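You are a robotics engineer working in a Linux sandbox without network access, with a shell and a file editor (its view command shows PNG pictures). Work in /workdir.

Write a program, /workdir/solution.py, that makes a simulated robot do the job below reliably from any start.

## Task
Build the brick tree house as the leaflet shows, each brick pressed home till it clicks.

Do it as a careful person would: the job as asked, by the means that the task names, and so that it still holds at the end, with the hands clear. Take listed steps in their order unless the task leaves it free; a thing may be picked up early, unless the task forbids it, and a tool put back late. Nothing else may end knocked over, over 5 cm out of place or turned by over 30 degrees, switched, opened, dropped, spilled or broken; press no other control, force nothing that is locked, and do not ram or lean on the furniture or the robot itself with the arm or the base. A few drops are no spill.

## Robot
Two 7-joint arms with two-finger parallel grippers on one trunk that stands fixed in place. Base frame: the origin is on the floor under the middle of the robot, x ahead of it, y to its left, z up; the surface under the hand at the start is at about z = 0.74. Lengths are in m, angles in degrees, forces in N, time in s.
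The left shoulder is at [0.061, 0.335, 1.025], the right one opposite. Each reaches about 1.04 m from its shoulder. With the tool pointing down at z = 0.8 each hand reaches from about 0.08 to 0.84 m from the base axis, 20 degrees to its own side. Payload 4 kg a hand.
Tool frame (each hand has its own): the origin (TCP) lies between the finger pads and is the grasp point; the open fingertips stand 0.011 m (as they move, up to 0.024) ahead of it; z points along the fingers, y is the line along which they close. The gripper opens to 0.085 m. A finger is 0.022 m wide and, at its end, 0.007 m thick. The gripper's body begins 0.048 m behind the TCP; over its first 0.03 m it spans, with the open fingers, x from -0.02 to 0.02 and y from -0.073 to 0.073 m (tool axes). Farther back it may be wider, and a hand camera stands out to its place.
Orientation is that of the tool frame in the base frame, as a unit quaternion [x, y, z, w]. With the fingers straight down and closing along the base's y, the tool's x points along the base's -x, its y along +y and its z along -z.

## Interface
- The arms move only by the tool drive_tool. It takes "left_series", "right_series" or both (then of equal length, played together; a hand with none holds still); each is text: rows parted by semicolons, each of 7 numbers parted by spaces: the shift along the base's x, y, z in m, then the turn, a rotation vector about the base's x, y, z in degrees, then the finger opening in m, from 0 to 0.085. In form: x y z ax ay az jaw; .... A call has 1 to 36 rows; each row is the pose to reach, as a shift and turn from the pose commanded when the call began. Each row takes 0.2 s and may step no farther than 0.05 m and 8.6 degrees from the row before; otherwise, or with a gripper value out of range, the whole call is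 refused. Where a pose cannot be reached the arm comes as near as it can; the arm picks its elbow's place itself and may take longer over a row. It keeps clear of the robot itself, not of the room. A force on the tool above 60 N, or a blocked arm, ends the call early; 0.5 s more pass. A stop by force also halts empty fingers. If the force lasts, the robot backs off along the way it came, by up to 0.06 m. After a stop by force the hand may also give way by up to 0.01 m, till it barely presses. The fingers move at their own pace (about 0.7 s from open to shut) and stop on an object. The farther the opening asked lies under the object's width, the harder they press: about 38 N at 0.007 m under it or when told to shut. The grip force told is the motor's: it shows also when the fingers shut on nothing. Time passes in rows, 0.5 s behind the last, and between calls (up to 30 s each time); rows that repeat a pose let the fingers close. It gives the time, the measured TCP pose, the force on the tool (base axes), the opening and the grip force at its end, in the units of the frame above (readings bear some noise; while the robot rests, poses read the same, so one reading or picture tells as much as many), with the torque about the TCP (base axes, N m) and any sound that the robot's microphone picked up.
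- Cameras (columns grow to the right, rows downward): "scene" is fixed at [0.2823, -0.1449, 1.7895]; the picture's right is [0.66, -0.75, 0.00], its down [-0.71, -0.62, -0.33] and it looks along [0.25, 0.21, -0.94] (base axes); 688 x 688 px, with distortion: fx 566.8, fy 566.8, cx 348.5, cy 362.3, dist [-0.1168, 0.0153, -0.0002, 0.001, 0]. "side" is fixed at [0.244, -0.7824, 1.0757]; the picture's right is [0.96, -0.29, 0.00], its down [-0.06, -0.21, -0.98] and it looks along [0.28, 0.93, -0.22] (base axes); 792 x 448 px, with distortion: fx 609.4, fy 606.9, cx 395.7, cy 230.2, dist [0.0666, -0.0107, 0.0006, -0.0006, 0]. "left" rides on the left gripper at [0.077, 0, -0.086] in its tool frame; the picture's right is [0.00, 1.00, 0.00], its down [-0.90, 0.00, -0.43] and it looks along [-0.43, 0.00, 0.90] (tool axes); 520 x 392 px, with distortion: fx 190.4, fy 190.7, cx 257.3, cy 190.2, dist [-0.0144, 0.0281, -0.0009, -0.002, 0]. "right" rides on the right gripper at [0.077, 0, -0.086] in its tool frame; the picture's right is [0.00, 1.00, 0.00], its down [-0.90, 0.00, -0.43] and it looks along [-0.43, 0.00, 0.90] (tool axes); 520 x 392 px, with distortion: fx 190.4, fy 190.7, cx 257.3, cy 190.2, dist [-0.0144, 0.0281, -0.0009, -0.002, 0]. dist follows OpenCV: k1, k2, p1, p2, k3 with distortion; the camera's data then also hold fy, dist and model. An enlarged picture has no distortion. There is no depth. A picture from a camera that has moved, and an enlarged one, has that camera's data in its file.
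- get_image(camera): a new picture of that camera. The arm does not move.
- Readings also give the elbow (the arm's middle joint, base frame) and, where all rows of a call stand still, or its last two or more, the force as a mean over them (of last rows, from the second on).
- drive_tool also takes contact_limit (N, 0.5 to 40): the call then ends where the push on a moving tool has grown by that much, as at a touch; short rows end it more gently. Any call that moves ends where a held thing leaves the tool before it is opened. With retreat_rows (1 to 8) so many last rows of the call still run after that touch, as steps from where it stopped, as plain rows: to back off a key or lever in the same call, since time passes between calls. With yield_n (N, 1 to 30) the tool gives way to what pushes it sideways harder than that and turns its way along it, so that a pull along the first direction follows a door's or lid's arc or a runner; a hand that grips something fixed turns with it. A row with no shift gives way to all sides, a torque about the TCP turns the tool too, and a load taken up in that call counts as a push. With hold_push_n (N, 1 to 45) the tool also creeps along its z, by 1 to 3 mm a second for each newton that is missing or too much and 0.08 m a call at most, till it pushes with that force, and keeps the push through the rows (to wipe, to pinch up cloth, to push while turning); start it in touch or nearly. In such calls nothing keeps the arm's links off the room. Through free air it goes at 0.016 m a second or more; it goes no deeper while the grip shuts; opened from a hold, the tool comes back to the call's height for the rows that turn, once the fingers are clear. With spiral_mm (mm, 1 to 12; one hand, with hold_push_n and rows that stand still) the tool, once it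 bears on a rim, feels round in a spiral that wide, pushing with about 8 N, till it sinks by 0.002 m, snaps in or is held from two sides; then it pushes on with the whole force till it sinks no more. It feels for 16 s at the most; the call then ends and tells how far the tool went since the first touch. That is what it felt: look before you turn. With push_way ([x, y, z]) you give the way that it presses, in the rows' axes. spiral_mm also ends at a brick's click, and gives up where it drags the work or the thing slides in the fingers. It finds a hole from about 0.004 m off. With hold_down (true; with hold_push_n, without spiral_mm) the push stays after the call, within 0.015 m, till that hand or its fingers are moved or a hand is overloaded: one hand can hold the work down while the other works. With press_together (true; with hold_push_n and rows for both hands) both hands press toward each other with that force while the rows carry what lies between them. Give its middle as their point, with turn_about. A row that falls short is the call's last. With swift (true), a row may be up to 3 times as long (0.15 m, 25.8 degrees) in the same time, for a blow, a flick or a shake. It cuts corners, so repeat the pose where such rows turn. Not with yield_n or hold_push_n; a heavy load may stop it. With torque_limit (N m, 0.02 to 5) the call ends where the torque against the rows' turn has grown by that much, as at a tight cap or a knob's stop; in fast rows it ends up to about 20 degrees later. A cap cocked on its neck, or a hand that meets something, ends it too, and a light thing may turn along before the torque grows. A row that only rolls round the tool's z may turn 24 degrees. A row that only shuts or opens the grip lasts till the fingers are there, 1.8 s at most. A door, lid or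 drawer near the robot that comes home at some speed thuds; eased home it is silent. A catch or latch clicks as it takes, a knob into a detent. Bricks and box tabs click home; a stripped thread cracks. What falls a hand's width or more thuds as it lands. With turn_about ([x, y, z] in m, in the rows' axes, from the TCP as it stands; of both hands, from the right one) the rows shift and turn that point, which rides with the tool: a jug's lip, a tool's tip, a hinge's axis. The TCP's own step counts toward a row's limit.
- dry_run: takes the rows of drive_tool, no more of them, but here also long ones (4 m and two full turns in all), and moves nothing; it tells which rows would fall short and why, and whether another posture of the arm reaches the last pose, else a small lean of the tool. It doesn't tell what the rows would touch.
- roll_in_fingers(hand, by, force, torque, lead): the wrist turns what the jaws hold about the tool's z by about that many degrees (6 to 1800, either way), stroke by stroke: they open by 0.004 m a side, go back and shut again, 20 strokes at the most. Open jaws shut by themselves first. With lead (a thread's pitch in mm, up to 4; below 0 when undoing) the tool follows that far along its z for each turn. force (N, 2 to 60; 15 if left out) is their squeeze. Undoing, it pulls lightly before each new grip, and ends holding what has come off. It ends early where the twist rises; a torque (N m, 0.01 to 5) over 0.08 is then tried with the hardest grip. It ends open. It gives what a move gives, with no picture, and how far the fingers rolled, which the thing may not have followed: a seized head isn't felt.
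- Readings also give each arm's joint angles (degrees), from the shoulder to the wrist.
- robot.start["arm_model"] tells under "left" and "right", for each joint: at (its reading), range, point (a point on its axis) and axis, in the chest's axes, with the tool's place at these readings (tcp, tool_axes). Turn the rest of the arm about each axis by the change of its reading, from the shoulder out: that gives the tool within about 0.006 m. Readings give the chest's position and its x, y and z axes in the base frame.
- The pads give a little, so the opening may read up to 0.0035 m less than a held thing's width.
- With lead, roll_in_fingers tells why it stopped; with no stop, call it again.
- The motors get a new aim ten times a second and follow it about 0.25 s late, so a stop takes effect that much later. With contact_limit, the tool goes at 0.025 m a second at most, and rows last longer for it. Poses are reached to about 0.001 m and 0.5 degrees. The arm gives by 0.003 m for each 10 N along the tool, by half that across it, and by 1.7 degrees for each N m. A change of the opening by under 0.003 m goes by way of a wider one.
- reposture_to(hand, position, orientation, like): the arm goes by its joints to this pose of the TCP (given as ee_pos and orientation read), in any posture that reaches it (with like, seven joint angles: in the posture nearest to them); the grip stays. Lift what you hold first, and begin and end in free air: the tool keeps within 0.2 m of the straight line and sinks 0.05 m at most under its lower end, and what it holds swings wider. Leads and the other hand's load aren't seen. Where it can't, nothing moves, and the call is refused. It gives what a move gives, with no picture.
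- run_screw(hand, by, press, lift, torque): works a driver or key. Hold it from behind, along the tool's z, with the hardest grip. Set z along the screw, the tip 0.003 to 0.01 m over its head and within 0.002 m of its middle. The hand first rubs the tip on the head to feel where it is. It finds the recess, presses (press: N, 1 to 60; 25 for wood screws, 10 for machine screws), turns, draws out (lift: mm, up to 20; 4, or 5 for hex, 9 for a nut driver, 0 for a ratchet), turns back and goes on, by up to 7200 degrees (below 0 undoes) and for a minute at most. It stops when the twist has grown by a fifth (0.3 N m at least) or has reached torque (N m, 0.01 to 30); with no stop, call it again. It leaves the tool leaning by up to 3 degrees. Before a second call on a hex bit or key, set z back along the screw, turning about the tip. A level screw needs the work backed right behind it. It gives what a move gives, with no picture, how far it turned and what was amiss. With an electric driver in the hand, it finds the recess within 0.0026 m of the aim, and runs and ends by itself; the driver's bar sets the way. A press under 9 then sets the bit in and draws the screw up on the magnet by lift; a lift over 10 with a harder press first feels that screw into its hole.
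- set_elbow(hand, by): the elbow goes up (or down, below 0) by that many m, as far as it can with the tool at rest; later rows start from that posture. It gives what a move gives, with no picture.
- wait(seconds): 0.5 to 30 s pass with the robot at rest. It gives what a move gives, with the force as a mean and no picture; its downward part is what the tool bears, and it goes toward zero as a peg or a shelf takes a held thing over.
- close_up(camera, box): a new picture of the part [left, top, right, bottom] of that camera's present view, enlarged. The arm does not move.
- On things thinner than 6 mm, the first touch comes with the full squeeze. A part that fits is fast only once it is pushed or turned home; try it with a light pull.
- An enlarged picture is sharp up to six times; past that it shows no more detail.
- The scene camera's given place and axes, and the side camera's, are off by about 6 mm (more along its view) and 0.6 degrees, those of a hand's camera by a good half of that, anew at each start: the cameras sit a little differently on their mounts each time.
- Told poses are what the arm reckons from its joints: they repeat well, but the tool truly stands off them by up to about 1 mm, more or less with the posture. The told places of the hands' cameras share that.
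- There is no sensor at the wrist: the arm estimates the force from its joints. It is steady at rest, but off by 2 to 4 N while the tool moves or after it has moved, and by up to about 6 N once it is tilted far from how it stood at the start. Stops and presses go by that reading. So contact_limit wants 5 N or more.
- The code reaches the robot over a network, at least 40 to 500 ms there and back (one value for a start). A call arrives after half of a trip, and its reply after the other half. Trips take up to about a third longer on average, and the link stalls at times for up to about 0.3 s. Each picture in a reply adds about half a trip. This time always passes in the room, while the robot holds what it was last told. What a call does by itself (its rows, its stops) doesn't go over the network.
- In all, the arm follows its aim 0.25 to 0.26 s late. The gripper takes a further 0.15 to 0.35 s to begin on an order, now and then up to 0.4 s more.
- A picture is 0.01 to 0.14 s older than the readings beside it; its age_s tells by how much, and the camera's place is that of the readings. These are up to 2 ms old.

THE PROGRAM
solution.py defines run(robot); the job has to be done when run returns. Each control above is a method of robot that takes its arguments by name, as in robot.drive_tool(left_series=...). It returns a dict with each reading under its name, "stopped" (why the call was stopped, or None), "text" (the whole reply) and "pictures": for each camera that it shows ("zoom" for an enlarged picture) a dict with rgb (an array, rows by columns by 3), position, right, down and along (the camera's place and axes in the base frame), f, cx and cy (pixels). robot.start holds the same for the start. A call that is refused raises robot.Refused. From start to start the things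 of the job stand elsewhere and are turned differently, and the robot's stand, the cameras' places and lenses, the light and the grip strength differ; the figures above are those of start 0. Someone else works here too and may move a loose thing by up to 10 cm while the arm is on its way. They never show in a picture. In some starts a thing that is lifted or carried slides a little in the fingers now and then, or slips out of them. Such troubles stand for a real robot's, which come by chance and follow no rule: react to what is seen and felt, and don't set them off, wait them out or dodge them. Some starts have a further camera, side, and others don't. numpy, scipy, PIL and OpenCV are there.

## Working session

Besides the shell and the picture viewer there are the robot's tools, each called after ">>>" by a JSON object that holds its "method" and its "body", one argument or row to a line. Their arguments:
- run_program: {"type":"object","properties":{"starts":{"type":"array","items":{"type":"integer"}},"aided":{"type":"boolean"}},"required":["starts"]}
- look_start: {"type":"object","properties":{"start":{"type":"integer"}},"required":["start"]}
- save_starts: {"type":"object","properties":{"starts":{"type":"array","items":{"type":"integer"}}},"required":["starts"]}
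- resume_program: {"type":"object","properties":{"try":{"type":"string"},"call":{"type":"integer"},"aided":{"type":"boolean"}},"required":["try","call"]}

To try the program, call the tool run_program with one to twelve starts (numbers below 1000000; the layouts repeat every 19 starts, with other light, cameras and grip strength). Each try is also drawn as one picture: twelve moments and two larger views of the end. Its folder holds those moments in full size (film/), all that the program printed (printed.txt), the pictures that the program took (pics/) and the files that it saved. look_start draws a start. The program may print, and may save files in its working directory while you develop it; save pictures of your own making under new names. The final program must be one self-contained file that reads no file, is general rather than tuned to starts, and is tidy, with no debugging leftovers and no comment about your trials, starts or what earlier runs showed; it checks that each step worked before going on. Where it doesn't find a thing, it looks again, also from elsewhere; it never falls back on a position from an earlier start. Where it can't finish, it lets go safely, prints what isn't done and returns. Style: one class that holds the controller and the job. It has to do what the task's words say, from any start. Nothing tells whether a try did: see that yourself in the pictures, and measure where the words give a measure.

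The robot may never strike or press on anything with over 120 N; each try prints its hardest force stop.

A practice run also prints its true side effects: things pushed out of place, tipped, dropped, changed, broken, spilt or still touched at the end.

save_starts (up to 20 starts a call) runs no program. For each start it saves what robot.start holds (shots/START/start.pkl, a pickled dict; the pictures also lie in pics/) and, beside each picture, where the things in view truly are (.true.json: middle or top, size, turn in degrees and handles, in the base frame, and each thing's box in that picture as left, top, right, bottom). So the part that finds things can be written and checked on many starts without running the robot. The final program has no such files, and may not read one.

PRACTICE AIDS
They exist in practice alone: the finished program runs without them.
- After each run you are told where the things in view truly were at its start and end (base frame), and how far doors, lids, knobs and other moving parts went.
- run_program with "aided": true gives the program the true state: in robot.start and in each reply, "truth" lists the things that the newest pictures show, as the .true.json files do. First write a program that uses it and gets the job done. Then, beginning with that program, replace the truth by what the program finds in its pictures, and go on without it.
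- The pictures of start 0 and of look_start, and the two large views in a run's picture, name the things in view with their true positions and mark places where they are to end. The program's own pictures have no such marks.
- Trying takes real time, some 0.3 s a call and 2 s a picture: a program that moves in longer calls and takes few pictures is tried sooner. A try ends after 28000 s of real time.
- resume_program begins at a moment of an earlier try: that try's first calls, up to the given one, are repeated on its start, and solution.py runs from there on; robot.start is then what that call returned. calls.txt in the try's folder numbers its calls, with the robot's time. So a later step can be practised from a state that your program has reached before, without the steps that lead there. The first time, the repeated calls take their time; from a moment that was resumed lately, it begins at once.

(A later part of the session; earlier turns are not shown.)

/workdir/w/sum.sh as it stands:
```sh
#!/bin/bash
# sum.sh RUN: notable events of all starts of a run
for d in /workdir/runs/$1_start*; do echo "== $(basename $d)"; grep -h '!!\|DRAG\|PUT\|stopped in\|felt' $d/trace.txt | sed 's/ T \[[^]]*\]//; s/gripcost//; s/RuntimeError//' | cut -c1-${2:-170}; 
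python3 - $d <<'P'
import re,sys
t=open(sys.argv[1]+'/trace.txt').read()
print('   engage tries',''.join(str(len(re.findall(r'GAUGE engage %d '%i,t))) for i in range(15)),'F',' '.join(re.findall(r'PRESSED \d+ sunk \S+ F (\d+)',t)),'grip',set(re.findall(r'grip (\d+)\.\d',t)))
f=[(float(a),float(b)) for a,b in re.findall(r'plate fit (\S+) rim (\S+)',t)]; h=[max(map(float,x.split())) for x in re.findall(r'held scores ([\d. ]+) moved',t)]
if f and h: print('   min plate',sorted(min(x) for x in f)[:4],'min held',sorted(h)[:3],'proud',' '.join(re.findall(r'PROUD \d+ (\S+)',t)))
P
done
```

>>> {"method": "run_program", "body": {
  "starts": [29,62,44,45,65,49,52,53,54,55,56,31]
}}

```text
start 29: the program ran to its end; ended at 677 s after 485 calls; force stops 0; side effects: none; picture: runs/028_start29/film.png
truly, at the start (base frame, m): green base plate middle [0.536, 0.155, 0.756], turned -123.0 degrees; brown two-by-two brick middle [0.502, 0.518, 0.763], turned -9.0 degrees; brown two-by-two brick middle [0.494, 0.427, 0.763], turned 119.0 degrees; brown two-by-two brick middle [0.813, -0.068, 0.763], turned -150.0 degrees; brown two-by-two brick middle [0.691, 0.348, 0.763], turned -23.0 degrees; orange two-by-eight building plate middle [0.634, -0.275, 0.756], turned -165.0 degrees; red two-by-four brick middle [0.604, -0.113, 0.763], turned 160.0 degrees; brown two-by-two brick middle [0.522, 0.366, 0.763], turned 124.0 degrees; yellow two-by-two brick middle [0.649, 0.499, 0.763], turned -19.0 degrees; red two-by-two brick middle [0.578, -0.202, 0.763], turned -63.0 degrees; brown two-by-two brick middle [0.707, 0.235, 0.763], turned 112.0 degrees; blue two-by-two sloped brick middle [0.791, 0.31, 0.763], turned -74.0 degrees; blue two-by-two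 sloped brick middle [0.461, -0.064, 0.752], turned 117.0 degrees; green two-by-six brick middle [0.819, 0.179, 0.763], turned -105.0 degrees; light green two-by-four brick middle [0.791, -0.154, 0.763], turned -169.0 degrees; green two-by-two brick middle [0.738, 0.099, 0.763], turned -165.0 degrees
truly, at the end (base frame, m): green base plate middle [0.59, 0.163, 0.756], turned -136.0 degrees; brown two-by-two brick middle [0.624, 0.196, 0.769], turned 44.0 degrees; brown two-by-two brick middle [0.624, 0.196, 0.788], turned 134.0 degrees; brown two-by-two brick middle [0.624, 0.196, 0.833], turned -135.0 degrees; brown two-by-two brick middle [0.555, 0.129, 0.769], turned 45.0 degrees; orange two-by-eight building plate middle [0.59, 0.163, 0.801], turned -136.0 degrees; red two-by-four brick middle [0.567, 0.14, 0.814], turned -136.0 degrees; brown two-by-two brick middle [0.555, 0.129, 0.788], turned -135.0 degrees; yellow two-by-two brick middle [0.555, 0.129, 0.833], turned 45.0 degrees; red two-by-two brick middle [0.578, 0.151, 0.833], turned -45.0 degrees; brown two-by-two brick middle [0.624, 0.196, 0.814], turned 135.0 degrees; blue two-by-two sloped brick middle [0.578, 0.151, 0.852], turned 45.0 degrees; blue two-by-two sloped brick middle [0.555, 0.129, 0.852], turned -135.0 degrees; green two-by-six brick middle [0.624, 0.196, 0.852], turned -135.0 degrees; light green two-by-four brick middle [0.624, 0.196, 0.872], turned -135.0 degrees; green two-by-two brick middle [0.624, 0.196, 0.891], turned -135.0 degrees
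The tree house is built: every part clicked home and was seen in its place.
real 1100 cpu 100 sim 677 pics 84 calls 485

start 62: the program ran to its end; ended at 646 s after 493 calls; force stops 0; side effects: none; picture: runs/028_start62/film.png
truly, at the start (base frame, m): green base plate middle [0.724, 0.251, 0.756], turned 8.0 degrees; brown two-by-two brick middle [0.454, 0.305, 0.757], turned -124.0 degrees; brown two-by-two brick middle [0.557, 0.648, 0.763], turned 5.0 degrees; brown two-by-two brick middle [0.784, 0.057, 0.763], turned 83.0 degrees; brown two-by-two brick middle [0.651, 0.56, 0.763], turned 177.0 degrees; orange two-by-eight building plate middle [0.626, 0.101, 0.756], turned 86.0 degrees; red two-by-four brick middle [0.507, 0.004, 0.763], turned 132.0 degrees; brown two-by-two brick middle [0.559, 0.223, 0.763], turned 122.0 degrees; yellow two-by-two brick middle [0.717, 0.454, 0.763], turned 77.0 degrees; red two-by-two brick middle [0.487, 0.133, 0.763], turned 35.0 degrees; brown two-by-two brick middle [0.546, 0.307, 0.763], turned 46.0 degrees; blue two-by-two sloped brick middle [0.57, 0.467, 0.763], turned -159.0 degrees; blue two-by-two sloped brick middle [0.554, -0.089, 0.763], turned -64.0 degrees; green two-by-six brick middle [0.513, 0.398, 0.763], turned 101.0 degrees; light green two-by-four brick middle [0.627, -0.157, 0.763], turned -10.0 degrees; green two-by-two brick middle [0.783, -0.077, 0.763], turned 27.0 degrees
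truly, at the end (base frame, m): green base plate middle [0.649, 0.247, 0.756], turned 7.0 degrees; brown two-by-two brick middle [0.696, 0.253, 0.833], turned -83.0 degrees; brown two-by-two brick middle [0.696, 0.253, 0.769], turned 7.0 degrees; brown two-by-two brick middle [0.696, 0.253, 0.814], turned 97.0 degrees; brown two-by-two brick middle [0.601, 0.241, 0.769], turned -173.0 degrees; orange two-by-eight building plate middle [0.649, 0.247, 0.801], turned -173.0 degrees; red two-by-four brick middle [0.617, 0.242, 0.814], turned -173.0 degrees; brown two-by-two brick middle [0.696, 0.253, 0.788], turned -173.0 degrees; yellow two-by-two brick middle [0.601, 0.24, 0.833], turned 97.0 degrees; red two-by-two brick middle [0.633, 0.244, 0.833], turned 97.0 degrees; brown two-by-two brick middle [0.601, 0.241, 0.788], turned 97.0 degrees; blue two-by-two sloped brick middle [0.601, 0.24, 0.853], turned -173.0 degrees; blue two-by-two sloped brick middle [0.633, 0.244, 0.852], turned 7.0 degrees; green two-by-six brick middle [0.697, 0.253, 0.852], turned -173.0 degrees; light green two-by-four brick middle [0.697, 0.253, 0.872], turned 7.0 degrees; green two-by-two brick middle [0.697, 0.252, 0.891], turned 97.0 degrees
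The tree house is built: every part clicked home and was seen in its place.
real 1173 cpu 118 sim 646 pics 87 calls 493

start 44: the program ran to its end; ended at 625 s after 452 calls; force stops 0; side effects: none; picture: runs/028_start44/film.png
truly, at the start (base frame, m): green base plate middle [0.551, 0.22, 0.756], turned 121.0 degrees; brown two-by-two brick middle [0.476, 0.461, 0.76], turned 132.0 degrees; brown two-by-two brick middle [0.662, 0.5, 0.763], turned 63.0 degrees; brown two-by-two brick middle [0.49, -0.069, 0.763], turned 50.0 degrees; brown two-by-two brick middle [0.563, 0.409, 0.763], turned 126.0 degrees; orange two-by-eight building plate middle [0.718, -0.032, 0.756], turned -102.0 degrees; red two-by-four brick middle [0.613, 0.059, 0.763], turned -36.0 degrees; brown two-by-two brick middle [0.652, 0.619, 0.763], turned -20.0 degrees; yellow two-by-two brick middle [0.501, 0.542, 0.763], turned 151.0 degrees; red two-by-two brick middle [0.604, -0.188, 0.763], turned -5.0 degrees; brown two-by-two brick middle [0.739, 0.485, 0.763], turned -5.0 degrees; blue two-by-two sloped brick middle [0.716, 0.632, 0.763], turned -108.0 degrees; blue two-by-two sloped brick middle [0.796, 0.102, 0.763], turned -120.0 degrees; green two-by-six brick middle [0.672, 0.411, 0.763], turned -30.0 degrees; light green two-by-four brick middle [0.626, -0.106, 0.763], turned -64.0 degrees; green two-by-two brick middle [0.746, 0.286, 0.763], turned 93.0 degrees
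truly, at the end (base frame, m): green base plate middle [0.549, 0.219, 0.756], turned 122.0 degrees; brown two-by-two brick middle [0.524, 0.26, 0.833], turned 32.0 degrees; brown two-by-two brick middle [0.575, 0.179, 0.788], turned 32.0 degrees; brown two-by-two brick middle [0.575, 0.179, 0.769], turned 32.0 degrees; brown two-by-two brick middle [0.523, 0.26, 0.769], turned 32.0 degrees; orange two-by-eight building plate middle [0.549, 0.219, 0.801], turned -58.0 degrees; red two-by-four brick middle [0.566, 0.192, 0.814], turned -58.0 degrees; brown two-by-two brick middle [0.524, 0.26, 0.814], turned -148.0 degrees; yellow two-by-two brick middle [0.575, 0.179, 0.833], turned 122.0 degrees; red two-by-two brick middle [0.558, 0.206, 0.833], turned -58.0 degrees; brown two-by-two brick middle [0.523, 0.26, 0.788], turned -58.0 degrees; blue two-by-two sloped brick middle [0.575, 0.179, 0.852], turned -58.0 degrees; blue two-by-two sloped brick middle [0.558, 0.206, 0.852], turned 122.0 degrees; green two-by-six brick middle [0.524, 0.26, 0.852], turned -58.0 degrees; light green two-by-four brick middle [0.524, 0.26, 0.872], turned -58.0 degrees; green two-by-two brick middle [0.524, 0.26, 0.891], turned 32.0 degrees
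The tree house is built: every part clicked home and was seen in its place.
real 1097 cpu 101 sim 625 pics 82 calls 452

start 45: the program ran to its end; ended at 758 s after 532 calls; force stops 0; side effects: none; picture: runs/028_start45/film.png
truly, at the start (base frame, m): green base plate middle [0.686, 0.196, 0.756], turned 97.0 degrees; brown two-by-two brick middle [0.63, 0.541, 0.763], turned 16.0 degrees; brown two-by-two brick middle [0.557, 0.578, 0.763], turned -101.0 degrees; brown two-by-two brick middle [0.651, -0.224, 0.763], turned 24.0 degrees; brown two-by-two brick middle [0.808, 0.178, 0.763], turned -146.0 degrees; orange two-by-eight building plate middle [0.764, 0.003, 0.756], turned -72.0 degrees; red two-by-four brick middle [0.685, -0.146, 0.763], turned 105.0 degrees; brown two-by-two brick middle [0.751, 0.472, 0.763], turned -166.0 degrees; yellow two-by-two brick middle [0.543, 0.207, 0.763], turned 72.0 degrees; red two-by-two brick middle [0.468, -0.027, 0.756], turned -115.0 degrees; brown two-by-two brick middle [0.581, 0.326, 0.763], turned 110.0 degrees; blue two-by-two sloped brick middle [0.478, 0.496, 0.759], turned -37.0 degrees; blue two-by-two sloped brick middle [0.829, 0.112, 0.763], turned 92.0 degrees; green two-by-six brick middle [0.523, 0.418, 0.763], turned 179.0 degrees; light green two-by-four brick middle [0.757, -0.257, 0.763], turned -122.0 degrees; green two-by-two brick middle [0.58, -0.036, 0.763], turned -94.0 degrees
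truly, at the end (base frame, m): green base plate middle [0.688, 0.195, 0.756], turned 96.0 degrees; brown two-by-two brick middle [0.693, 0.147, 0.769], turned -84.0 degrees; brown two-by-two brick middle [0.693, 0.147, 0.788], turned 96.0 degrees; brown two-by-two brick middle [0.683, 0.242, 0.833], turned 6.0 degrees; brown two-by-two brick middle [0.683, 0.243, 0.814], turned -174.0 degrees; orange two-by-eight building plate middle [0.688, 0.195, 0.801], turned -84.0 degrees; red two-by-four brick middle [0.691, 0.163, 0.814], turned 96.0 degrees; brown two-by-two brick middle [0.683, 0.243, 0.788], turned 96.0 degrees; yellow two-by-two brick middle [0.693, 0.147, 0.833], turned 6.0 degrees; red two-by-two brick middle [0.69, 0.179, 0.833], turned -174.0 degrees; brown two-by-two brick middle [0.683, 0.243, 0.769], turned 96.0 degrees; blue two-by-two sloped brick middle [0.69, 0.179, 0.852], turned 96.0 degrees; blue two-by-two sloped brick middle [0.693, 0.147, 0.852], turned -84.0 degrees; green two-by-six brick middle [0.683, 0.242, 0.852], turned 95.0 degrees; light green two-by-four brick middle [0.683, 0.242, 0.872], turned -85.0 degrees; green two-by-two brick middle [0.683, 0.242, 0.891], turned -174.0 degrees
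The tree house is built: every part clicked home and was seen in its place.
real 1189 cpu 123 sim 758 pics 89 calls 532

start 65: the program ran to its end; ended at 863 s after 534 calls; force stops 0; side effects: none; picture: runs/028_start65/film.png
truly, at the start (base frame, m): green base plate middle [0.634, 0.162, 0.756], turned -175.0 degrees; brown two-by-two brick middle [0.472, 0.34, 0.759], turned -55.0 degrees; brown two-by-two brick middle [0.621, 0.582, 0.763], turned 106.0 degrees; brown two-by-two brick middle [0.753, -0.178, 0.763], turned -30.0 degrees; brown two-by-two brick middle [0.833, 0.189, 0.763], turned -82.0 degrees; orange two-by-eight building plate middle [0.545, -0.194, 0.756], turned 103.0 degrees; red two-by-four brick middle [0.673, -0.189, 0.763], turned -166.0 degrees; brown two-by-two brick middle [0.463, 0.191, 0.752], turned -7.0 degrees; yellow two-by-two brick middle [0.472, 0.25, 0.759], turned 118.0 degrees; red two-by-two brick middle [0.713, -0.022, 0.763], turned -159.0 degrees; brown two-by-two brick middle [0.543, 0.322, 0.763], turned 64.0 degrees; blue two-by-two sloped brick middle [0.698, 0.529, 0.763], turned -71.0 degrees; blue two-by-two sloped brick middle [0.723, -0.277, 0.763], turned -50.0 degrees; green two-by-six brick middle [0.49, 0.415, 0.763], turned 147.0 degrees; light green two-by-four brick middle [0.785, 0.068, 0.763], turned -158.0 degrees; green two-by-two brick middle [0.668, 0.253, 0.763], turned 122.0 degrees
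truly, at the end (base frame, m): green base plate middle [0.633, 0.161, 0.756], turned -175.0 degrees; brown two-by-two brick middle [0.681, 0.165, 0.814], turned -85.0 degrees; brown two-by-two brick middle [0.68, 0.165, 0.769], turned -175.0 degrees; brown two-by-two brick middle [0.681, 0.165, 0.833], turned -85.0 degrees; brown two-by-two brick middle [0.68, 0.165, 0.788], turned -85.0 degrees; orange two-by-eight building plate middle [0.633, 0.161, 0.801], turned -175.0 degrees; red two-by-four brick middle [0.601, 0.158, 0.814], turned -175.0 degrees; brown two-by-two brick middle [0.585, 0.157, 0.788], turned 95.0 degrees; yellow two-by-two brick middle [0.585, 0.157, 0.833], turned 5.0 degrees; red two-by-two brick middle [0.617, 0.16, 0.833], turned -85.0 degrees; brown two-by-two brick middle [0.585, 0.157, 0.769], turned 95.0 degrees; blue two-by-two sloped brick middle [0.585, 0.157, 0.852], turned -175.0 degrees; blue two-by-two sloped brick middle [0.617, 0.16, 0.852], turned 5.0 degrees; green two-by-six brick middle [0.681, 0.165, 0.852], turned -175.0 degrees; light green two-by-four brick middle [0.681, 0.165, 0.871], turned -175.0 degrees; green two-by-two brick middle [0.681, 0.165, 0.891], turned 95.0 degrees
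Trying again: the brown 2x2 is not between the fingers.
The tree house is built: every part clicked home and was seen in its place.
real 1349 cpu 144 sim 862 pics 95 calls 534

start 49: the program ran to its end; ended at 821 s after 481 calls; force stops 0; side effects: none; picture: runs/028_start49/film.png
truly, at the start (base frame, m): green base plate middle [0.723, 0.095, 0.756], turned 162.0 degrees; brown two-by-two brick middle [0.509, 0.059, 0.763], turned -15.0 degrees; brown two-by-two brick middle [0.55, 0.437, 0.763], turned -167.0 degrees; brown two-by-two brick middle [0.614, -0.037, 0.763], turned -175.0 degrees; brown two-by-two brick middle [0.569, 0.299, 0.763], turned 72.0 degrees; orange two-by-eight building plate middle [0.801, -0.14, 0.756], turned -134.0 degrees; red two-by-four brick middle [0.473, 0.206, 0.76], turned 33.0 degrees; brown two-by-two brick middle [0.702, 0.293, 0.763], turned 89.0 degrees; yellow two-by-two brick middle [0.58, 0.077, 0.763], turned -15.0 degrees; red two-by-two brick middle [0.634, -0.144, 0.763], turned 175.0 degrees; brown two-by-two brick middle [0.61, 0.453, 0.763], turned -51.0 degrees; blue two-by-two sloped brick middle [0.561, 0.188, 0.763], turned -21.0 degrees; blue two-by-two sloped brick middle [0.581, -0.229, 0.763], turned 61.0 degrees; green two-by-six brick middle [0.779, 0.479, 0.763], turned -1.0 degrees; light green two-by-four brick middle [0.494, -0.068, 0.763], turned 13.0 degrees; green two-by-two brick middle [0.51, -0.169, 0.763], turned 101.0 degrees
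truly, at the end (base frame, m): green base plate middle [0.633, 0.131, 0.756], turned 162.0 degrees; brown two-by-two brick middle [0.588, 0.146, 0.814], turned -19.0 degrees; brown two-by-two brick middle [0.588, 0.146, 0.769], turned 161.0 degrees; brown two-by-two brick middle [0.588, 0.146, 0.788], turned -108.0 degrees; brown two-by-two brick middle [0.679, 0.116, 0.788], turned 72.0 degrees; orange two-by-eight building plate middle [0.633, 0.131, 0.801], turned 161.0 degrees; red two-by-four brick middle [0.664, 0.121, 0.814], turned 162.0 degrees; brown two-by-two brick middle [0.679, 0.116, 0.769], turned 71.0 degrees; yellow two-by-two brick middle [0.679, 0.116, 0.833], turned -19.0 degrees; red two-by-two brick middle [0.648, 0.126, 0.833], turned 161.0 degrees; brown two-by-two brick middle [0.588, 0.146, 0.833], turned -109.0 degrees; blue two-by-two sloped brick middle [0.679, 0.116, 0.852], turned -19.0 degrees; blue two-by-two sloped brick middle [0.649, 0.126, 0.852], turned 162.0 degrees; green two-by-six brick middle [0.588, 0.146, 0.852], turned -19.0 degrees; light green two-by-four brick middle [0.588, 0.147, 0.872], turned -19.0 degrees; green two-by-two brick middle [0.587, 0.147, 0.891], turned 161.0 degrees
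Trying again: the blue slope is not between the fingers.
The tree house is built: every part clicked home and was seen in its place.
real 1239 cpu 116 sim 821 pics 83 calls 481

start 52: the program ran to its end; ended at 636 s after 467 calls; force stops 0; side effects: none; picture: runs/028_start52/film.png
truly, at the start (base frame, m): green base plate middle [0.525, 0.088, 0.756], turned 5.0 degrees; brown two-by-two brick middle [0.787, 0.262, 0.763], turned 62.0 degrees; brown two-by-two brick middle [0.727, 0.429, 0.763], turned -7.0 degrees; brown two-by-two brick middle [0.772, -0.097, 0.763], turned 90.0 degrees; brown two-by-two brick middle [0.557, 0.525, 0.763], turned 94.0 degrees; orange two-by-eight building plate middle [0.755, 0.072, 0.756], turned 51.0 degrees; red two-by-four brick middle [0.489, -0.073, 0.763], turned 171.0 degrees; brown two-by-two brick middle [0.498, 0.302, 0.763], turned -82.0 degrees; yellow two-by-two brick middle [0.53, 0.201, 0.763], turned 123.0 degrees; red two-by-two brick middle [0.627, -0.072, 0.763], turned -13.0 degrees; brown two-by-two brick middle [0.73, 0.338, 0.763], turned 103.0 degrees; blue two-by-two sloped brick middle [0.785, 0.197, 0.763], turned -11.0 degrees; blue two-by-two sloped brick middle [0.697, -0.083, 0.763], turned 83.0 degrees; green two-by-six brick middle [0.678, 0.23, 0.763], turned -147.0 degrees; light green two-by-four brick middle [0.562, -0.176, 0.763], turned 127.0 degrees; green two-by-two brick middle [0.667, -0.018, 0.763], turned -39.0 degrees
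truly, at the end (base frame, m): green base plate middle [0.578, 0.097, 0.756], turned 3.0 degrees; brown two-by-two brick middle [0.626, 0.099, 0.814], turned 93.0 degrees; brown two-by-two brick middle [0.626, 0.099, 0.769], turned 3.0 degrees; brown two-by-two brick middle [0.626, 0.099, 0.833], turned 93.0 degrees; brown two-by-two brick middle [0.53, 0.094, 0.769], turned -87.0 degrees; orange two-by-eight building plate middle [0.578, 0.097, 0.801], turned -177.0 degrees; red two-by-four brick middle [0.546, 0.095, 0.814], turned -177.0 degrees; brown two-by-two brick middle [0.53, 0.094, 0.788], turned -87.0 degrees; yellow two-by-two brick middle [0.53, 0.094, 0.833], turned -176.0 degrees; red two-by-two brick middle [0.562, 0.095, 0.833], turned -87.0 degrees; brown two-by-two brick middle [0.626, 0.099, 0.788], turned 93.0 degrees; blue two-by-two sloped brick middle [0.562, 0.095, 0.852], turned 3.0 degrees; blue two-by-two sloped brick middle [0.53, 0.093, 0.852], turned -176.0 degrees; green two-by-six brick middle [0.626, 0.099, 0.852], turned -177.0 degrees; light green two-by-four brick middle [0.626, 0.099, 0.872], turned -177.0 degrees; green two-by-two brick middle [0.626, 0.098, 0.891], turned 3.0 degrees
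The tree house is built: every part clicked home and was seen in its place.
real 1092 cpu 101 sim 636 pics 88 calls 467

start 53: the program ran to its end; ended at 659 s after 480 calls; force stops 0; side effects: none; picture: runs/028_start53/film.png
truly, at the start (base frame, m): green base plate middle [0.525, 0.094, 0.756], turned 133.0 degrees; brown two-by-two brick middle [0.808, -0.02, 0.763], turned 122.0 degrees; brown two-by-two brick middle [0.657, 0.471, 0.763], turned -161.0 degrees; brown two-by-two brick middle [0.754, -0.102, 0.763], turned 166.0 degrees; brown two-by-two brick middle [0.722, 0.207, 0.763], turned 58.0 degrees; orange two-by-eight building plate middle [0.55, -0.338, 0.756], turned 13.0 degrees; red two-by-four brick middle [0.815, -0.118, 0.763], turned 68.0 degrees; brown two-by-two brick middle [0.747, 0.104, 0.763], turned 174.0 degrees; yellow two-by-two brick middle [0.465, 0.369, 0.757], turned -166.0 degrees; red two-by-two brick middle [0.717, -0.042, 0.763], turned 146.0 degrees; brown two-by-two brick middle [0.521, 0.261, 0.763], turned 168.0 degrees; blue two-by-two sloped brick middle [0.645, 0.349, 0.763], turned -155.0 degrees; blue two-by-two sloped brick middle [0.709, -0.157, 0.763], turned -28.0 degrees; green two-by-six brick middle [0.783, 0.404, 0.763], turned -103.0 degrees; light green two-by-four brick middle [0.733, -0.357, 0.763], turned -65.0 degrees; green two-by-two brick middle [0.496, -0.124, 0.763], turned 40.0 degrees
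truly, at the end (base frame, m): green base plate middle [0.585, 0.089, 0.756], turned 132.0 degrees; brown two-by-two brick middle [0.553, 0.125, 0.833], turned 132.0 degrees; brown two-by-two brick middle [0.617, 0.054, 0.788], turned -138.0 degrees; brown two-by-two brick middle [0.553, 0.125, 0.814], turned -48.0 degrees; brown two-by-two brick middle [0.617, 0.054, 0.769], turned 42.0 degrees; orange two-by-eight building plate middle [0.585, 0.089, 0.801], turned 132.0 degrees; red two-by-four brick middle [0.607, 0.066, 0.814], turned 132.0 degrees; brown two-by-two brick middle [0.553, 0.125, 0.788], turned 132.0 degrees; yellow two-by-two brick middle [0.618, 0.054, 0.833], turned 42.0 degrees; red two-by-two brick middle [0.596, 0.077, 0.833], turned 42.0 degrees; brown two-by-two brick middle [0.553, 0.125, 0.769], turned 132.0 degrees; blue two-by-two sloped brick middle [0.618, 0.054, 0.852], turned -48.0 degrees; blue two-by-two sloped brick middle [0.596, 0.077, 0.852], turned 132.0 degrees; green two-by-six brick middle [0.553, 0.125, 0.852], turned 132.0 degrees; light green two-by-four brick middle [0.553, 0.125, 0.872], turned 132.0 degrees; green two-by-two brick middle [0.553, 0.125, 0.891], turned 42.0 degrees
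The tree house is built: every part clicked home and was seen in its place.
real 1072 cpu 99 sim 659 pics 81 calls 480

start 54: the program ran to its end; ended at 849 s after 480 calls; force stops 0; side effects: none; picture: runs/028_start54/film.png
truly, at the start (base frame, m): green base plate middle [0.619, 0.203, 0.756], turned 90.0 degrees; brown two-by-two brick middle [0.741, 0.41, 0.763], turned -78.0 degrees; brown two-by-two brick middle [0.491, 0.421, 0.763], turned 138.0 degrees; brown two-by-two brick middle [0.565, 0.007, 0.763], turned -121.0 degrees; brown two-by-two brick middle [0.699, 0.253, 0.763], turned -87.0 degrees; orange two-by-eight building plate middle [0.807, -0.014, 0.756], turned -53.0 degrees; red two-by-four brick middle [0.787, -0.157, 0.763], turned -179.0 degrees; brown two-by-two brick middle [0.817, 0.555, 0.763], turned -125.0 degrees; yellow two-by-two brick middle [0.713, 0.187, 0.763], turned 123.0 degrees; red two-by-two brick middle [0.572, -0.159, 0.763], turned 17.0 degrees; brown two-by-two brick middle [0.52, 0.61, 0.763], turned -159.0 degrees; blue two-by-two sloped brick middle [0.615, 0.357, 0.763], turned 178.0 degrees; blue two-by-two sloped brick middle [0.49, -0.044, 0.763], turned -6.0 degrees; green two-by-six brick middle [0.496, 0.273, 0.763], turned -146.0 degrees; light green two-by-four brick middle [0.714, 0.114, 0.763], turned 60.0 degrees; green two-by-two brick middle [0.471, 0.162, 0.757], turned 177.0 degrees
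truly, at the end (base frame, m): green base plate middle [0.616, 0.2, 0.756], turned 90.0 degrees; brown two-by-two brick middle [0.616, 0.152, 0.769], turned -180.0 degrees; brown two-by-two brick middle [0.616, 0.248, 0.769], turned 90.0 degrees; brown two-by-two brick middle [0.616, 0.152, 0.788], turned -180.0 degrees; brown two-by-two brick middle [0.616, 0.248, 0.814], turned -180.0 degrees; orange two-by-eight building plate middle [0.616, 0.2, 0.801], turned -90.0 degrees; red two-by-four brick middle [0.616, 0.168, 0.814], turned -90.0 degrees; brown two-by-two brick middle [0.616, 0.248, 0.833], turned -180.0 degrees; yellow two-by-two brick middle [0.617, 0.152, 0.833], turned 90.0 degrees; red two-by-two brick middle [0.616, 0.184, 0.833], turned 0.0 degrees; brown two-by-two brick middle [0.616, 0.248, 0.788], turned -180.0 degrees; blue two-by-two sloped brick middle [0.617, 0.184, 0.852], turned 90.0 degrees; blue two-by-two sloped brick middle [0.617, 0.152, 0.852], turned -90.0 degrees; green two-by-six brick middle [0.617, 0.248, 0.852], turned 90.0 degrees; light green two-by-four brick middle [0.617, 0.248, 0.872], turned -90.0 degrees; green two-by-two brick middle [0.617, 0.248, 0.891], turned 90.0 degrees
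Trying again: the blue slope is not between the fingers.
The tree house is built: every part clicked home and was seen in its place.
real 1308 cpu 114 sim 848 pics 86 calls 480

start 55: the program ran to its end; ended at 709 s after 481 calls; force stops 0; side effects: none; picture: runs/028_start55/film.png
truly, at the start (base frame, m): green base plate middle [0.713, 0.066, 0.756], turned 14.0 degrees; brown two-by-two brick middle [0.689, 0.329, 0.763], turned -119.0 degrees; brown two-by-two brick middle [0.771, 0.47, 0.763], turned 153.0 degrees; brown two-by-two brick middle [0.663, -0.312, 0.763], turned -129.0 degrees; brown two-by-two brick middle [0.687, 0.435, 0.763], turned -48.0 degrees; orange two-by-eight building plate middle [0.805, -0.066, 0.756], turned 18.0 degrees; red two-by-four brick middle [0.651, -0.171, 0.763], turned -88.0 degrees; brown two-by-two brick middle [0.525, 0.195, 0.763], turned -95.0 degrees; yellow two-by-two brick middle [0.711, 0.172, 0.763], turned -169.0 degrees; red two-by-two brick middle [0.471, 0.048, 0.758], turned -140.0 degrees; brown two-by-two brick middle [0.531, 0.064, 0.763], turned 117.0 degrees; blue two-by-two sloped brick middle [0.773, 0.253, 0.763], turned -12.0 degrees; blue two-by-two sloped brick middle [0.464, -0.116, 0.757], turned -114.0 degrees; green two-by-six brick middle [0.513, 0.387, 0.763], turned 1.0 degrees; light green two-by-four brick middle [0.728, -0.2, 0.763], turned 29.0 degrees; green two-by-two brick middle [0.504, -0.185, 0.763], turned 27.0 degrees
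truly, at the end (base frame, m): green base plate middle [0.581, -0.049, 0.756], turned 15.0 degrees; brown two-by-two brick middle [0.628, -0.036, 0.769], turned -75.0 degrees; brown two-by-two brick middle [0.628, -0.037, 0.833], turned 105.0 degrees; brown two-by-two brick middle [0.628, -0.036, 0.814], turned -165.0 degrees; brown two-by-two brick middle [0.535, -0.061, 0.788], turned -75.0 degrees; orange two-by-eight building plate middle [0.581, -0.049, 0.801], turned 15.0 degrees; red two-by-four brick middle [0.55, -0.057, 0.814], turned -165.0 degrees; brown two-by-two brick middle [0.535, -0.061, 0.769], turned -75.0 degrees; yellow two-by-two brick middle [0.535, -0.061, 0.833], turned -165.0 degrees; red two-by-two brick middle [0.566, -0.053, 0.833], turned 105.0 degrees; brown two-by-two brick middle [0.628, -0.036, 0.788], turned 105.0 degrees; blue two-by-two sloped brick middle [0.535, -0.061, 0.852], turned -165.0 degrees; blue two-by-two sloped brick middle [0.566, -0.053, 0.852], turned 15.0 degrees; green two-by-six brick middle [0.627, -0.037, 0.852], turned 15.0 degrees; light green two-by-four brick middle [0.627, -0.037, 0.872], turned 15.0 degrees; green two-by-two brick middle [0.627, -0.037, 0.891], turned 15.0 degrees
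Trying again: the blue slope is not between the fingers.
The tree house is built: every part clicked home and was seen in its place.
real 1171 cpu 102 sim 709 pics 86 calls 481

start 56: the program ran to its end; ended at 751 s after 538 calls; force stops 0; side effects: none; picture: runs/028_start56/film.png
truly, at the start (base frame, m): green base plate middle [0.707, 0.234, 0.756], turned 6.0 degrees; brown two-by-two brick middle [0.499, 0.384, 0.763], turned -157.0 degrees; brown two-by-two brick middle [0.487, 0.183, 0.763], turned -40.0 degrees; brown two-by-two brick middle [0.524, -0.186, 0.763], turned 43.0 degrees; brown two-by-two brick middle [0.679, 0.338, 0.763], turned 154.0 degrees; orange two-by-eight building plate middle [0.624, -0.259, 0.756], turned -166.0 degrees; red two-by-four brick middle [0.476, 0.005, 0.763], turned 51.0 degrees; brown two-by-two brick middle [0.741, 0.562, 0.763], turned -177.0 degrees; yellow two-by-two brick middle [0.544, 0.443, 0.763], turned -95.0 degrees; red two-by-two brick middle [0.74, 0.13, 0.763], turned 15.0 degrees; brown two-by-two brick middle [0.669, 0.541, 0.763], turned 48.0 degrees; blue two-by-two sloped brick middle [0.641, 0.399, 0.763], turned 0.0 degrees; blue two-by-two sloped brick middle [0.458, 0.101, 0.757], turned 88.0 degrees; green two-by-six brick middle [0.533, 0.301, 0.763], turned 55.0 degrees; light green two-by-four brick middle [0.586, 0.089, 0.763], turned -92.0 degrees; green two-by-two brick middle [0.779, -0.13, 0.763], turned 130.0 degrees
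truly, at the end (base frame, m): green base plate middle [0.653, 0.241, 0.756], turned 3.0 degrees; brown two-by-two brick middle [0.605, 0.238, 0.788], turned -177.0 degrees; brown two-by-two brick middle [0.605, 0.238, 0.769], turned 3.0 degrees; brown two-by-two brick middle [0.701, 0.244, 0.814], turned 93.0 degrees; brown two-by-two brick middle [0.701, 0.244, 0.788], turned -177.0 degrees; orange two-by-eight building plate middle [0.653, 0.241, 0.801], turned -177.0 degrees; red two-by-four brick middle [0.621, 0.239, 0.814], turned -177.0 degrees; brown two-by-two brick middle [0.701, 0.244, 0.833], turned -177.0 degrees; yellow two-by-two brick middle [0.605, 0.238, 0.833], turned -87.0 degrees; red two-by-two brick middle [0.637, 0.24, 0.833], turned 3.0 degrees; brown two-by-two brick middle [0.701, 0.244, 0.769], turned 3.0 degrees; blue two-by-two sloped brick middle [0.605, 0.238, 0.852], turned -177.0 degrees; blue two-by-two sloped brick middle [0.637, 0.24, 0.852], turned 3.0 degrees; green two-by-six brick middle [0.701, 0.244, 0.852], turned 3.0 degrees; light green two-by-four brick middle [0.701, 0.244, 0.872], turned 3.0 degrees; green two-by-two brick middle [0.701, 0.244, 0.891], turned -177.0 degrees
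The tree house is built: every part clicked home and was seen in its place.
real 1222 cpu 113 sim 751 pics 90 calls 538

start 31: the program ran to its end; ended at 848 s after 528 calls; force stops 0; side effects: none; picture: runs/028_start31/film.png
truly, at the start (base frame, m): green base plate middle [0.843, 0.024, 0.755], turned -137.0 degrees; brown two-by-two brick middle [0.469, 0.312, 0.758], turned -126.0 degrees; brown two-by-two brick middle [0.664, 0.574, 0.763], turned -114.0 degrees; brown two-by-two brick middle [0.704, 0.063, 0.763], turned 126.0 degrees; brown two-by-two brick middle [0.761, 0.222, 0.763], turned 26.0 degrees; orange two-by-eight building plate middle [0.718, -0.155, 0.756], turned -154.0 degrees; red two-by-four brick middle [0.497, 0.171, 0.763], turned -147.0 degrees; brown two-by-two brick middle [0.632, 0.16, 0.763], turned 89.0 degrees; yellow two-by-two brick middle [0.533, 0.534, 0.763], turned 83.0 degrees; red two-by-two brick middle [0.611, -0.235, 0.763], turned -107.0 degrees; brown two-by-two brick middle [0.492, 0.448, 0.763], turned 81.0 degrees; blue two-by-two sloped brick middle [0.588, 0.228, 0.763], turned 155.0 degrees; blue two-by-two sloped brick middle [0.595, -0.162, 0.763], turned 83.0 degrees; green two-by-six brick middle [0.797, 0.574, 0.763], turned -98.0 degrees; light green two-by-four brick middle [0.61, 0.099, 0.763], turned 85.0 degrees; green two-by-two brick middle [0.487, -0.152, 0.763], turned 114.0 degrees
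truly, at the end (base frame, m): green base plate middle [0.632, 0.036, 0.756], turned -131.0 degrees; brown two-by-two brick middle [0.663, 0.072, 0.833], turned -131.0 degrees; brown two-by-two brick middle [0.6, 0.0, 0.788], turned -131.0 degrees; brown two-by-two brick middle [0.663, 0.072, 0.769], turned -131.0 degrees; brown two-by-two brick middle [0.663, 0.072, 0.814], turned 49.0 degrees; orange two-by-eight building plate middle [0.632, 0.036, 0.801], turned -131.0 degrees; red two-by-four brick middle [0.611, 0.012, 0.814], turned -131.0 degrees; brown two-by-two brick middle [0.663, 0.072, 0.788], turned -131.0 degrees; yellow two-by-two brick middle [0.6, 0.0, 0.833], turned 139.0 degrees; red two-by-two brick middle [0.621, 0.024, 0.833], turned -131.0 degrees; brown two-by-two brick middle [0.6, 0.0, 0.769], turned 139.0 degrees; blue two-by-two sloped brick middle [0.6, 0.0, 0.852], turned -131.0 degrees; blue two-by-two sloped brick middle [0.621, 0.024, 0.852], turned 49.0 degrees; green two-by-six brick middle [0.663, 0.072, 0.852], turned 49.0 degrees; light green two-by-four brick middle [0.663, 0.072, 0.871], turned 49.0 degrees; green two-by-two brick middle [0.663, 0.072, 0.891], turned -131.0 degrees
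Trying again: the light green 2x4 is not between the fingers.
The tree house is built: every part clicked home and was seen in its place.
real 1295 cpu 122 sim 848 pics 86 calls 528
```

```bash
cd /workdir/w; ./sum.sh 028 150
```

```text
== 028_start29
  110 c60   DRAG base plate@[536 155 754] tilt0 yaw57 m0.60 [50.4  9.4 -0. ]
  122 c64      drive drag left to [527.3 152.8 769.4] err [ 0.5 -0.3 15.6] 0.3deg F [-0.2, -0.7, 1.3] w 0.0 J  stopped in row 11 (left hand): the forc
  512 c371  DRAG green 2x6@[820 179 761] tilt0 yaw76 m0.75 [-50.   86.6   0. ]
  525 c375     drive drag left to [825.8 171.7 784.5] err [ 1.4 -0.4 15.5] 0.2deg F [-0.1, 1.0, 1.5] w 0.0 J  stopped in row 12 (left hand): the force
  603 c430    PRESSED 13 sunk 12.2 F 32 grip 24.6 !! NO CLICK
  607 c435    !! TAMP
  627 c449     drive press right to [618.2 190.3 872.6] err [ 6.8  4.4 36. ] 2.7deg F [-1.3, -1.2, 1.7] w 0.0 J  stopped in row 3 (right hand): the ar
   engage tries 111211213111122 F 12 12 11 15 21 26 17 12 13 10 17 21 18 32 30 20 grip {'23', '24', '25'}
   min plate [0.15, 0.54, 0.56, 0.57] min held [0.7, 0.71, 0.71] proud 0.30 0.40 1.18 0.75 -0.04 -0.20 0.49 -0.13 0.92 -0.54 -0.52 0.05 0.42 0.83 -0.00 -0.93
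== 028_start31
  137 c65   TAKE light green 2x4@[611 100 761] tilt0 yaw85 m0.76 right lean 8  0.0 cost 0.9 open 0.048 PUT light green 2x4@[ 703 -248  761] tilt0 yaw4
  165 c80   TAKE brown 2x2@[705  63 761] tilt0 yaw36 m0.81 left lean 7  0.0 cost 0.7 open 0.048 PUT brown 2x2@[679 232 761] tilt0 yaw40 m0.60
  182 c90   DRAG base plate@[845  25 753] tilt5 yaw43 m0.60 [-228.7    6.8    0. ]
  189 c94      drive drag left to [832.3  51.2 771.8] err [ 1.1 -0.6 15.2] 0.2deg F [-1.5, 0.1, 1.0] w 0.0 J  stopped in row 12 (left hand): the force
  377 c215    PRESSED 4 sunk 6.3 F 20 grip 17.4 !! NO CLICK
  381 c220    !! TAMP
  672 c420  TAKE green 2x6@[797 574 761] tilt0 yaw82 m0.83 left lean 30  0.0 cost 3.5 open 0.048 PUT green 2x6@[676 532 761] tilt0 yaw100 m0.60
  753 c468  !! drive ('the light green 2x4 is not between the fingers')
  753 c468    FREE light green 2x4 0.0223 [674.9 -25.9 911.6] stopped in row 9 (right hand): the held thing left the tool; the commanded pose is now t
   engage tries 111111111111211 F 14 13 15 10 20 31 22 15 19 14 11 15 13 15 21 14 grip {'17', '11', '20', '18'}
   min plate [0.55, 0.66, 0.66, 0.67] min held [0.71, 0.71, 0.75] proud 0.60 0.47 0.47 1.21 2.45 1.22 0.98 0.68 0.07 1.12 0.95 -0.44 -0.04 0.69 -0.23 0.49
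== 028_start44
  241 c160  TAKE orange 2x8@[718 -32 754] tilt0 yaw79 m0.84 right lean 7  0.2 cost 1.2 open 0.048 PUT orange 2x8@[541 -20 754] tilt0 yaw60 m0.60
  488 c348  TAKE blue slope@[796 102 761] tilt0 yaw-120 m0.74 left lean 15  1.2 cost 2.3 open 0.048 PUT blue slope@[621  40 761] tilt0 yaw-120 m0.60
   engage tries 211211111141111 F 12 26 13 14 22 32 21 14 20 15 34 23 16 29 21 grip {'35', '36', '34', '37'}
   min plate [0.6, 0.66, 0.68, 0.68] min held [0.72, 0.72, 0.73] proud 0.03 0.41 0.57 0.84 -0.02 0.06 -0.41 0.50 1.26 -0.47 -0.10 1.09 -0.33 -0.31 -0.71
== 028_start45
  258 c173  TAKE orange 2x8@[763   3 754] tilt0 yaw108 m0.72 left lean 22  0.4 cost 2.5 open 0.048 PUT orange 2x8@[702 412 754] tilt0 yaw140 m0.60
  314 c213  TAKE red 2x4@[ 685 -146  761] tilt0 yaw105 m0.85 right lean 0  0.0 cost 0.8 open 0.048 PUT red 2x4@[568  70 761] tilt0 yaw80 m0.60
  460 c323  TAKE brown 2x2@[ 650 -224  761] tilt0 yaw24 m0.83 right lean 0  0.0 cost 0.6 open 0.048 PUT brown 2x2@[568  50 761] tilt0 yaw20 m0.60
  529 c371  TAKE blue slope@[828 113 761] tilt0 yaw92 m0.85 left lean 15  1.2 cost 3.0 open 0.048 PUT blue slope@[629  31 761] tilt0 yaw40 m0.60
  582 c408  TAKE blue slope@[478 497 757] tilt23 yaw-37 m0.74 left lean 14  0.0 cost 1.8 open 0.048 PUT blue slope@[540 510 761] tilt0 yaw-80 m0.60
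  673 c470  TAKE light green 2x4@[ 757 -257  761] tilt0 yaw58 m0.84 right lean 0  0.0 cost 0.8 open 0.048 PUT light green 2x4@[548  70 761] tilt0 yaw6
   engage tries 111111111411111 F 15 20 14 15 23 24 14 9 15 19 16 9 16 26 15 grip {'23', '22', '28', '24'}
   min plate [0.67, 0.68, 0.68, 0.69] min held [0.67, 0.68, 0.69] proud 0.01 0.29 -0.23 1.33 0.87 0.05 -0.56 0.67 1.32 -0.43 -0.13 1.24 0.03 -0.06 -0.75
== 028_start49
  142 c63   TAKE yellow 2x2@[579  77 761] tilt0 yaw75 m0.80 left lean 0  0.0 cost 0.6 open 0.048 PUT yellow 2x2@[577  32 761] tilt0 yaw60 m0.60
  163 c76   TAKE blue slope@[560 188 761] tilt0 yaw-21 m0.81 left lean 0  0.0 cost 0.5 open 0.048 PUT blue slope@[637 352 761] tilt0 yaw-20 m0.60
  181 c86   DRAG base plate@[721  95 754] tilt0 yaw161 m0.60 [-94.2  37.4  -0. ]
  189 c90      drive drag left to [732.6  90.8 769.5] err [-0.4 -0.2 16.1] 0.3deg F [1.0, -0.4, 2.9] w 0.0 J  stopped in row 11 (left hand): the force
  626 c366  TAKE blue slope@[ 581 -229  761] tilt0 yaw61 m0.78 right lean 0  0.0 cost 0.6 open 0.048 PUT blue slope@[577 -28 761] tilt0 yaw60 m0.60
  640 c373  !! drive ('the blue slope is not between the fingers')
  640 c373    FREE blue slope 0.0223 [576.4 -26.4 809.3] stopped in row 8 (right hand): the held thing left the tool; the commanded pose is now the me
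   engage tries 111211211111111 F 11 18 10 13 26 30 11 15 20 24 11 29 19 25 16 grip {'29', '28', '34'}
   min plate [0.59, 0.61, 0.65, 0.66] min held [0.69, 0.7, 0.71] proud -0.14 0.20 0.32 0.83 0.22 0.15 -0.25 0.38 0.85 -0.11 -0.09 1.05 0.48 0.19 -0.05
== 028_start52
  109 c60   DRAG base plate@[524  88 755] tilt0 yaw5 m0.60 [59.6  4.4 -0. ]
  121 c64      drive drag left to [512.5  86.5 769.6] err [-0.7 -0.5 15.5] 0.1deg F [-0.5, -0.6, 1.6] w 0.0 J  stopped in row 11 (left hand): the forc
   engage tries 113111121111812 F 26 10 12 14 22 30 17 11 14 16 19 11 27 22 14 grip {'37', '30', '31'}
   min plate [0.57, 0.6, 0.61, 0.61] min held [0.67, 0.68, 0.68] proud 0.34 -0.17 -0.12 -0.02 0.39 0.13 0.09 -0.08 0.56 -0.20 -0.30 -0.47 -0.36 0.48 -0.76
== 028_start53
  114 c70   DRAG base plate@[524  93 755] tilt1 yaw133 m0.60 [59.7 -1.4 -0. ]
  126 c74      drive drag left to [515.7  93.7 770.3] err [-0.   0.5 14.8] 0.5deg F [2.8, -3.1, -0.3] w 0.0 J  stopped in row 12 (left hand): the forc
  282 c203  TAKE red 2x4@[ 815 -117  761] tilt0 yaw69 m0.76 right lean 15  1.0 cost 3.1 open 0.080 PUT red 2x4@[559 -68 761] tilt0 yaw140 m0.60
  436 c316  TAKE brown 2x2@[809 -19 761] tilt0 yaw32 m0.80 right lean 22  0.0 cost 2.1 open 0.048 PUT brown 2x2@[559 -68 761] tilt0 yaw80 m0.60
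   engage tries 111111111111111 F 25 10 16 10 23 25 17 15 16 9 10 23 10 23 11 grip {'30', '31', '36', '29'}
   min plate [0.66, 0.67, 0.67, 0.68] min held [0.7, 0.7, 0.74] proud 0.53 0.60 0.52 1.03 0.67 0.31 0.12 0.52 1.05 0.07 -0.43 1.23 -0.39 0.51 -0.23
== 028_start54
  281 c153  TAKE orange 2x8@[807 -13 754] tilt0 yaw127 m0.74 left lean 22  0.4 cost 2.8 open 0.048 PUT orange 2x8@[621  -3 754] tilt0 yaw100 m0.60
  506 c289  TAKE brown 2x2@[817 556 761] tilt0 yaw55 m0.72 left lean 22  0.0 cost 2.8 open 0.048 PUT brown 2x2@[676 538 761] tilt0 yaw60 m0.60
  580 c331  !! drive ('the blue slope is not between the fingers')
  580 c331    FREE blue slope 0.0224 [620.  152.5 900.4] stopped in row 14 (left hand): the held thing left the tool; the commanded pose is now the me
   engage tries 111111111121412 F 10 16 10 17 20 20 20 9 9 10 8 9 25 21 10 grip {'34', '33', '35'}
   min plate [0.56, 0.66, 0.67, 0.67] min held [0.63, 0.67, 0.68] proud -0.26 -0.51 -0.38 -0.39 0.34 0.01 -0.88 0.83 0.68 -1.11 -0.28 1.04 -0.68 -0.39 -0.52
== 028_start55
  107 c57   DRAG base plate@[712  66 755] tilt0 yaw14 m0.60 [-127.7 -115.6   -0. ]
  125 c63      drive drag left to [721.8  74.3 769.9] err [ 0.6 -0.5 15.3] 0.0deg F [-0.1, 0.0, -0.7] w 0.0 J  stopped in row 13 (left hand): the forc
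  538 c364  !! drive ('the blue slope is not between the fingers')
   engage tries 114112121111411 F 14 7 7 17 26 34 32 6 12 10 27 8 10 25 16 grip {'37', '44', '36', '35'}
   min plate [0.61, 0.61, 0.64, 0.64] min held [0.66, 0.67, 0.68] proud -0.07 -0.54 0.57 -0.24 -0.11 0.02 -0.12 0.31 0.07 0.35 -0.03 -0.42 0.33 0.24 -1.26
== 028_start56
  112 c60   DRAG base plate@[704 235 756] tilt1 yaw6 m0.60 [-50.8   1.7  -0. ]
  125 c64      drive drag left to [716.1 236.1 770.6] err [ 0.2  0.4 14.4] 0.2deg F [-1.5, -0.3, -0.5] w 0.0 J  stopped in row 12 (left hand): the for
  261 c172  TAKE orange 2x8@[ 625 -259  754] tilt0 yaw13 m0.82 right lean 0  0.1 cost 1.4 open 0.048 PUT orange 2x8@[588 -42 754] tilt0 yaw20 m0.60
  308 c204    PRESSED 4 sunk 5.3 F 19 grip 16.4 !! NO CLICK
  312 c209    !! TAMP
  529 c379  TAKE blue slope@[459 102 755] tilt21 yaw89 m0.82 right lean 22  0.0 cost 1.2 open 0.048 PUT blue slope@[529  -1 761] tilt0 yaw80 m0.60
  582 c413    PRESSED 11 sunk 9.4 F 24 grip 16.8 !! NO CLICK
  586 c418    !! TAMP
  631 c451    PRESSED 12 sunk 5.4 F 19 grip 17.2 !! NO CLICK
  635 c456    !! TAMP
  692 c498  TAKE green 2x2@[ 779 -130  761] tilt0 yaw39 m0.82 right lean 7  0.0 cost 1.1 open 0.048 PUT green 2x2@[588 -42 761] tilt0 yaw40 m0.60
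   engage tries 222111222211112 F 12 10 12 9 19 25 21 8 10 8 18 12 24 11 19 12 22 12 grip {'19', '17', '14', '9', '16'}
   min plate [0.59, 0.6, 0.61, 0.61] min held [0.58, 0.62, 0.63] proud 0.33 0.61 0.43 0.89 1.13 0.10 0.80 -0.68 -0.07 0.66 0.69 -0.68 2.56 -0.17 4.51 0.35 0.53 1.55
== 028_start62
  138 c71   TAKE brown 2x2@[545 307 761] tilt0 yaw47 m0.85 left lean 0  0.0 cost 0.6 open 0.048 PUT brown 2x2@[610 367 761] tilt0 yaw60 m0.60
  152 c81   DRAG base plate@[723 251 755] tilt0 yaw8 m0.60 [-71.7  -3.7  -0. ]
  158 c85      drive drag left to [734.5 253.  769.5] err [-0.1 -0.3 15.9] 0.4deg F [0.8, -0.3, 1.6] w 0.0 J  stopped in row 12 (left hand): the force
  424 c315  TAKE brown 2x2@[453 305 755] tilt23 yaw55 m0.77 left lean 1  0.0 cost 1.4 open 0.048 PUT brown 2x2@[610 387 761] tilt0 yaw60 m0.60
  598 c456  TAKE green 2x2@[783 -76 761] tilt0 yaw27 m0.70 right lean 15  0.0 cost 1.0 open 0.048 PUT green 2x2@[613   7 761] tilt0 yaw40 m0.60
   engage tries 111111411121221 F 17 14 11 14 21 26 31 11 9 13 17 10 14 27 13 grip {'34', '35'}
   min plate [0.58, 0.59, 0.6, 0.61] min held [0.66, 0.69, 0.71] proud -0.28 0.23 -0.24 -0.14 -0.39 0.62 -0.50 0.26 0.01 -0.60 -0.36 -0.38 0.11 0.28 -0.74
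== 028_start65
  390 c240  TAKE brown 2x2@[472 340 756] tilt20 yaw38 m0.76 right lean 16  0.0 cost 1.6 open 0.048 PUT brown 2x2@[541  38 761] tilt0 yaw-20 m0.60
  543 c332  TAKE brown 2x2@[ 753 -177  761] tilt0 yaw60 m0.79 right lean 7  0.0 cost 0.8 open 0.048 PUT brown 2x2@[601 -22 761] tilt0 yaw60 m0.60
  582 c354  !! drive ('the brown 2x2 is not between the fingers')
  582 c354    FREE brown 2x2 0.0223 [683.5 164.9 881.5] stopped in row 10 (left hand): the held thing left the tool; the commanded pose is now the mea
  685 c418  TAKE blue slope@[ 722 -276  761] tilt0 yaw-50 m0.79 right lean 8  0.0 cost 2.3 open 0.048 PUT blue slope@[ 541 -102  761] tilt0 yaw20 m0.6
   engage tries 221112111221411 F 12 11 12 19 20 25 14 24 12 16 20 14 21 22 14 grip {'28', '24', '23'}
   min plate [0.47, 0.5, 0.6, 0.61] min held [0.58, 0.68, 0.68] proud -0.59 -0.30 -0.40 -0.10 0.29 -0.05 -0.60 -0.61 -0.05 -0.26 -0.21 -0.79 0.19 0.42 -0.39
```

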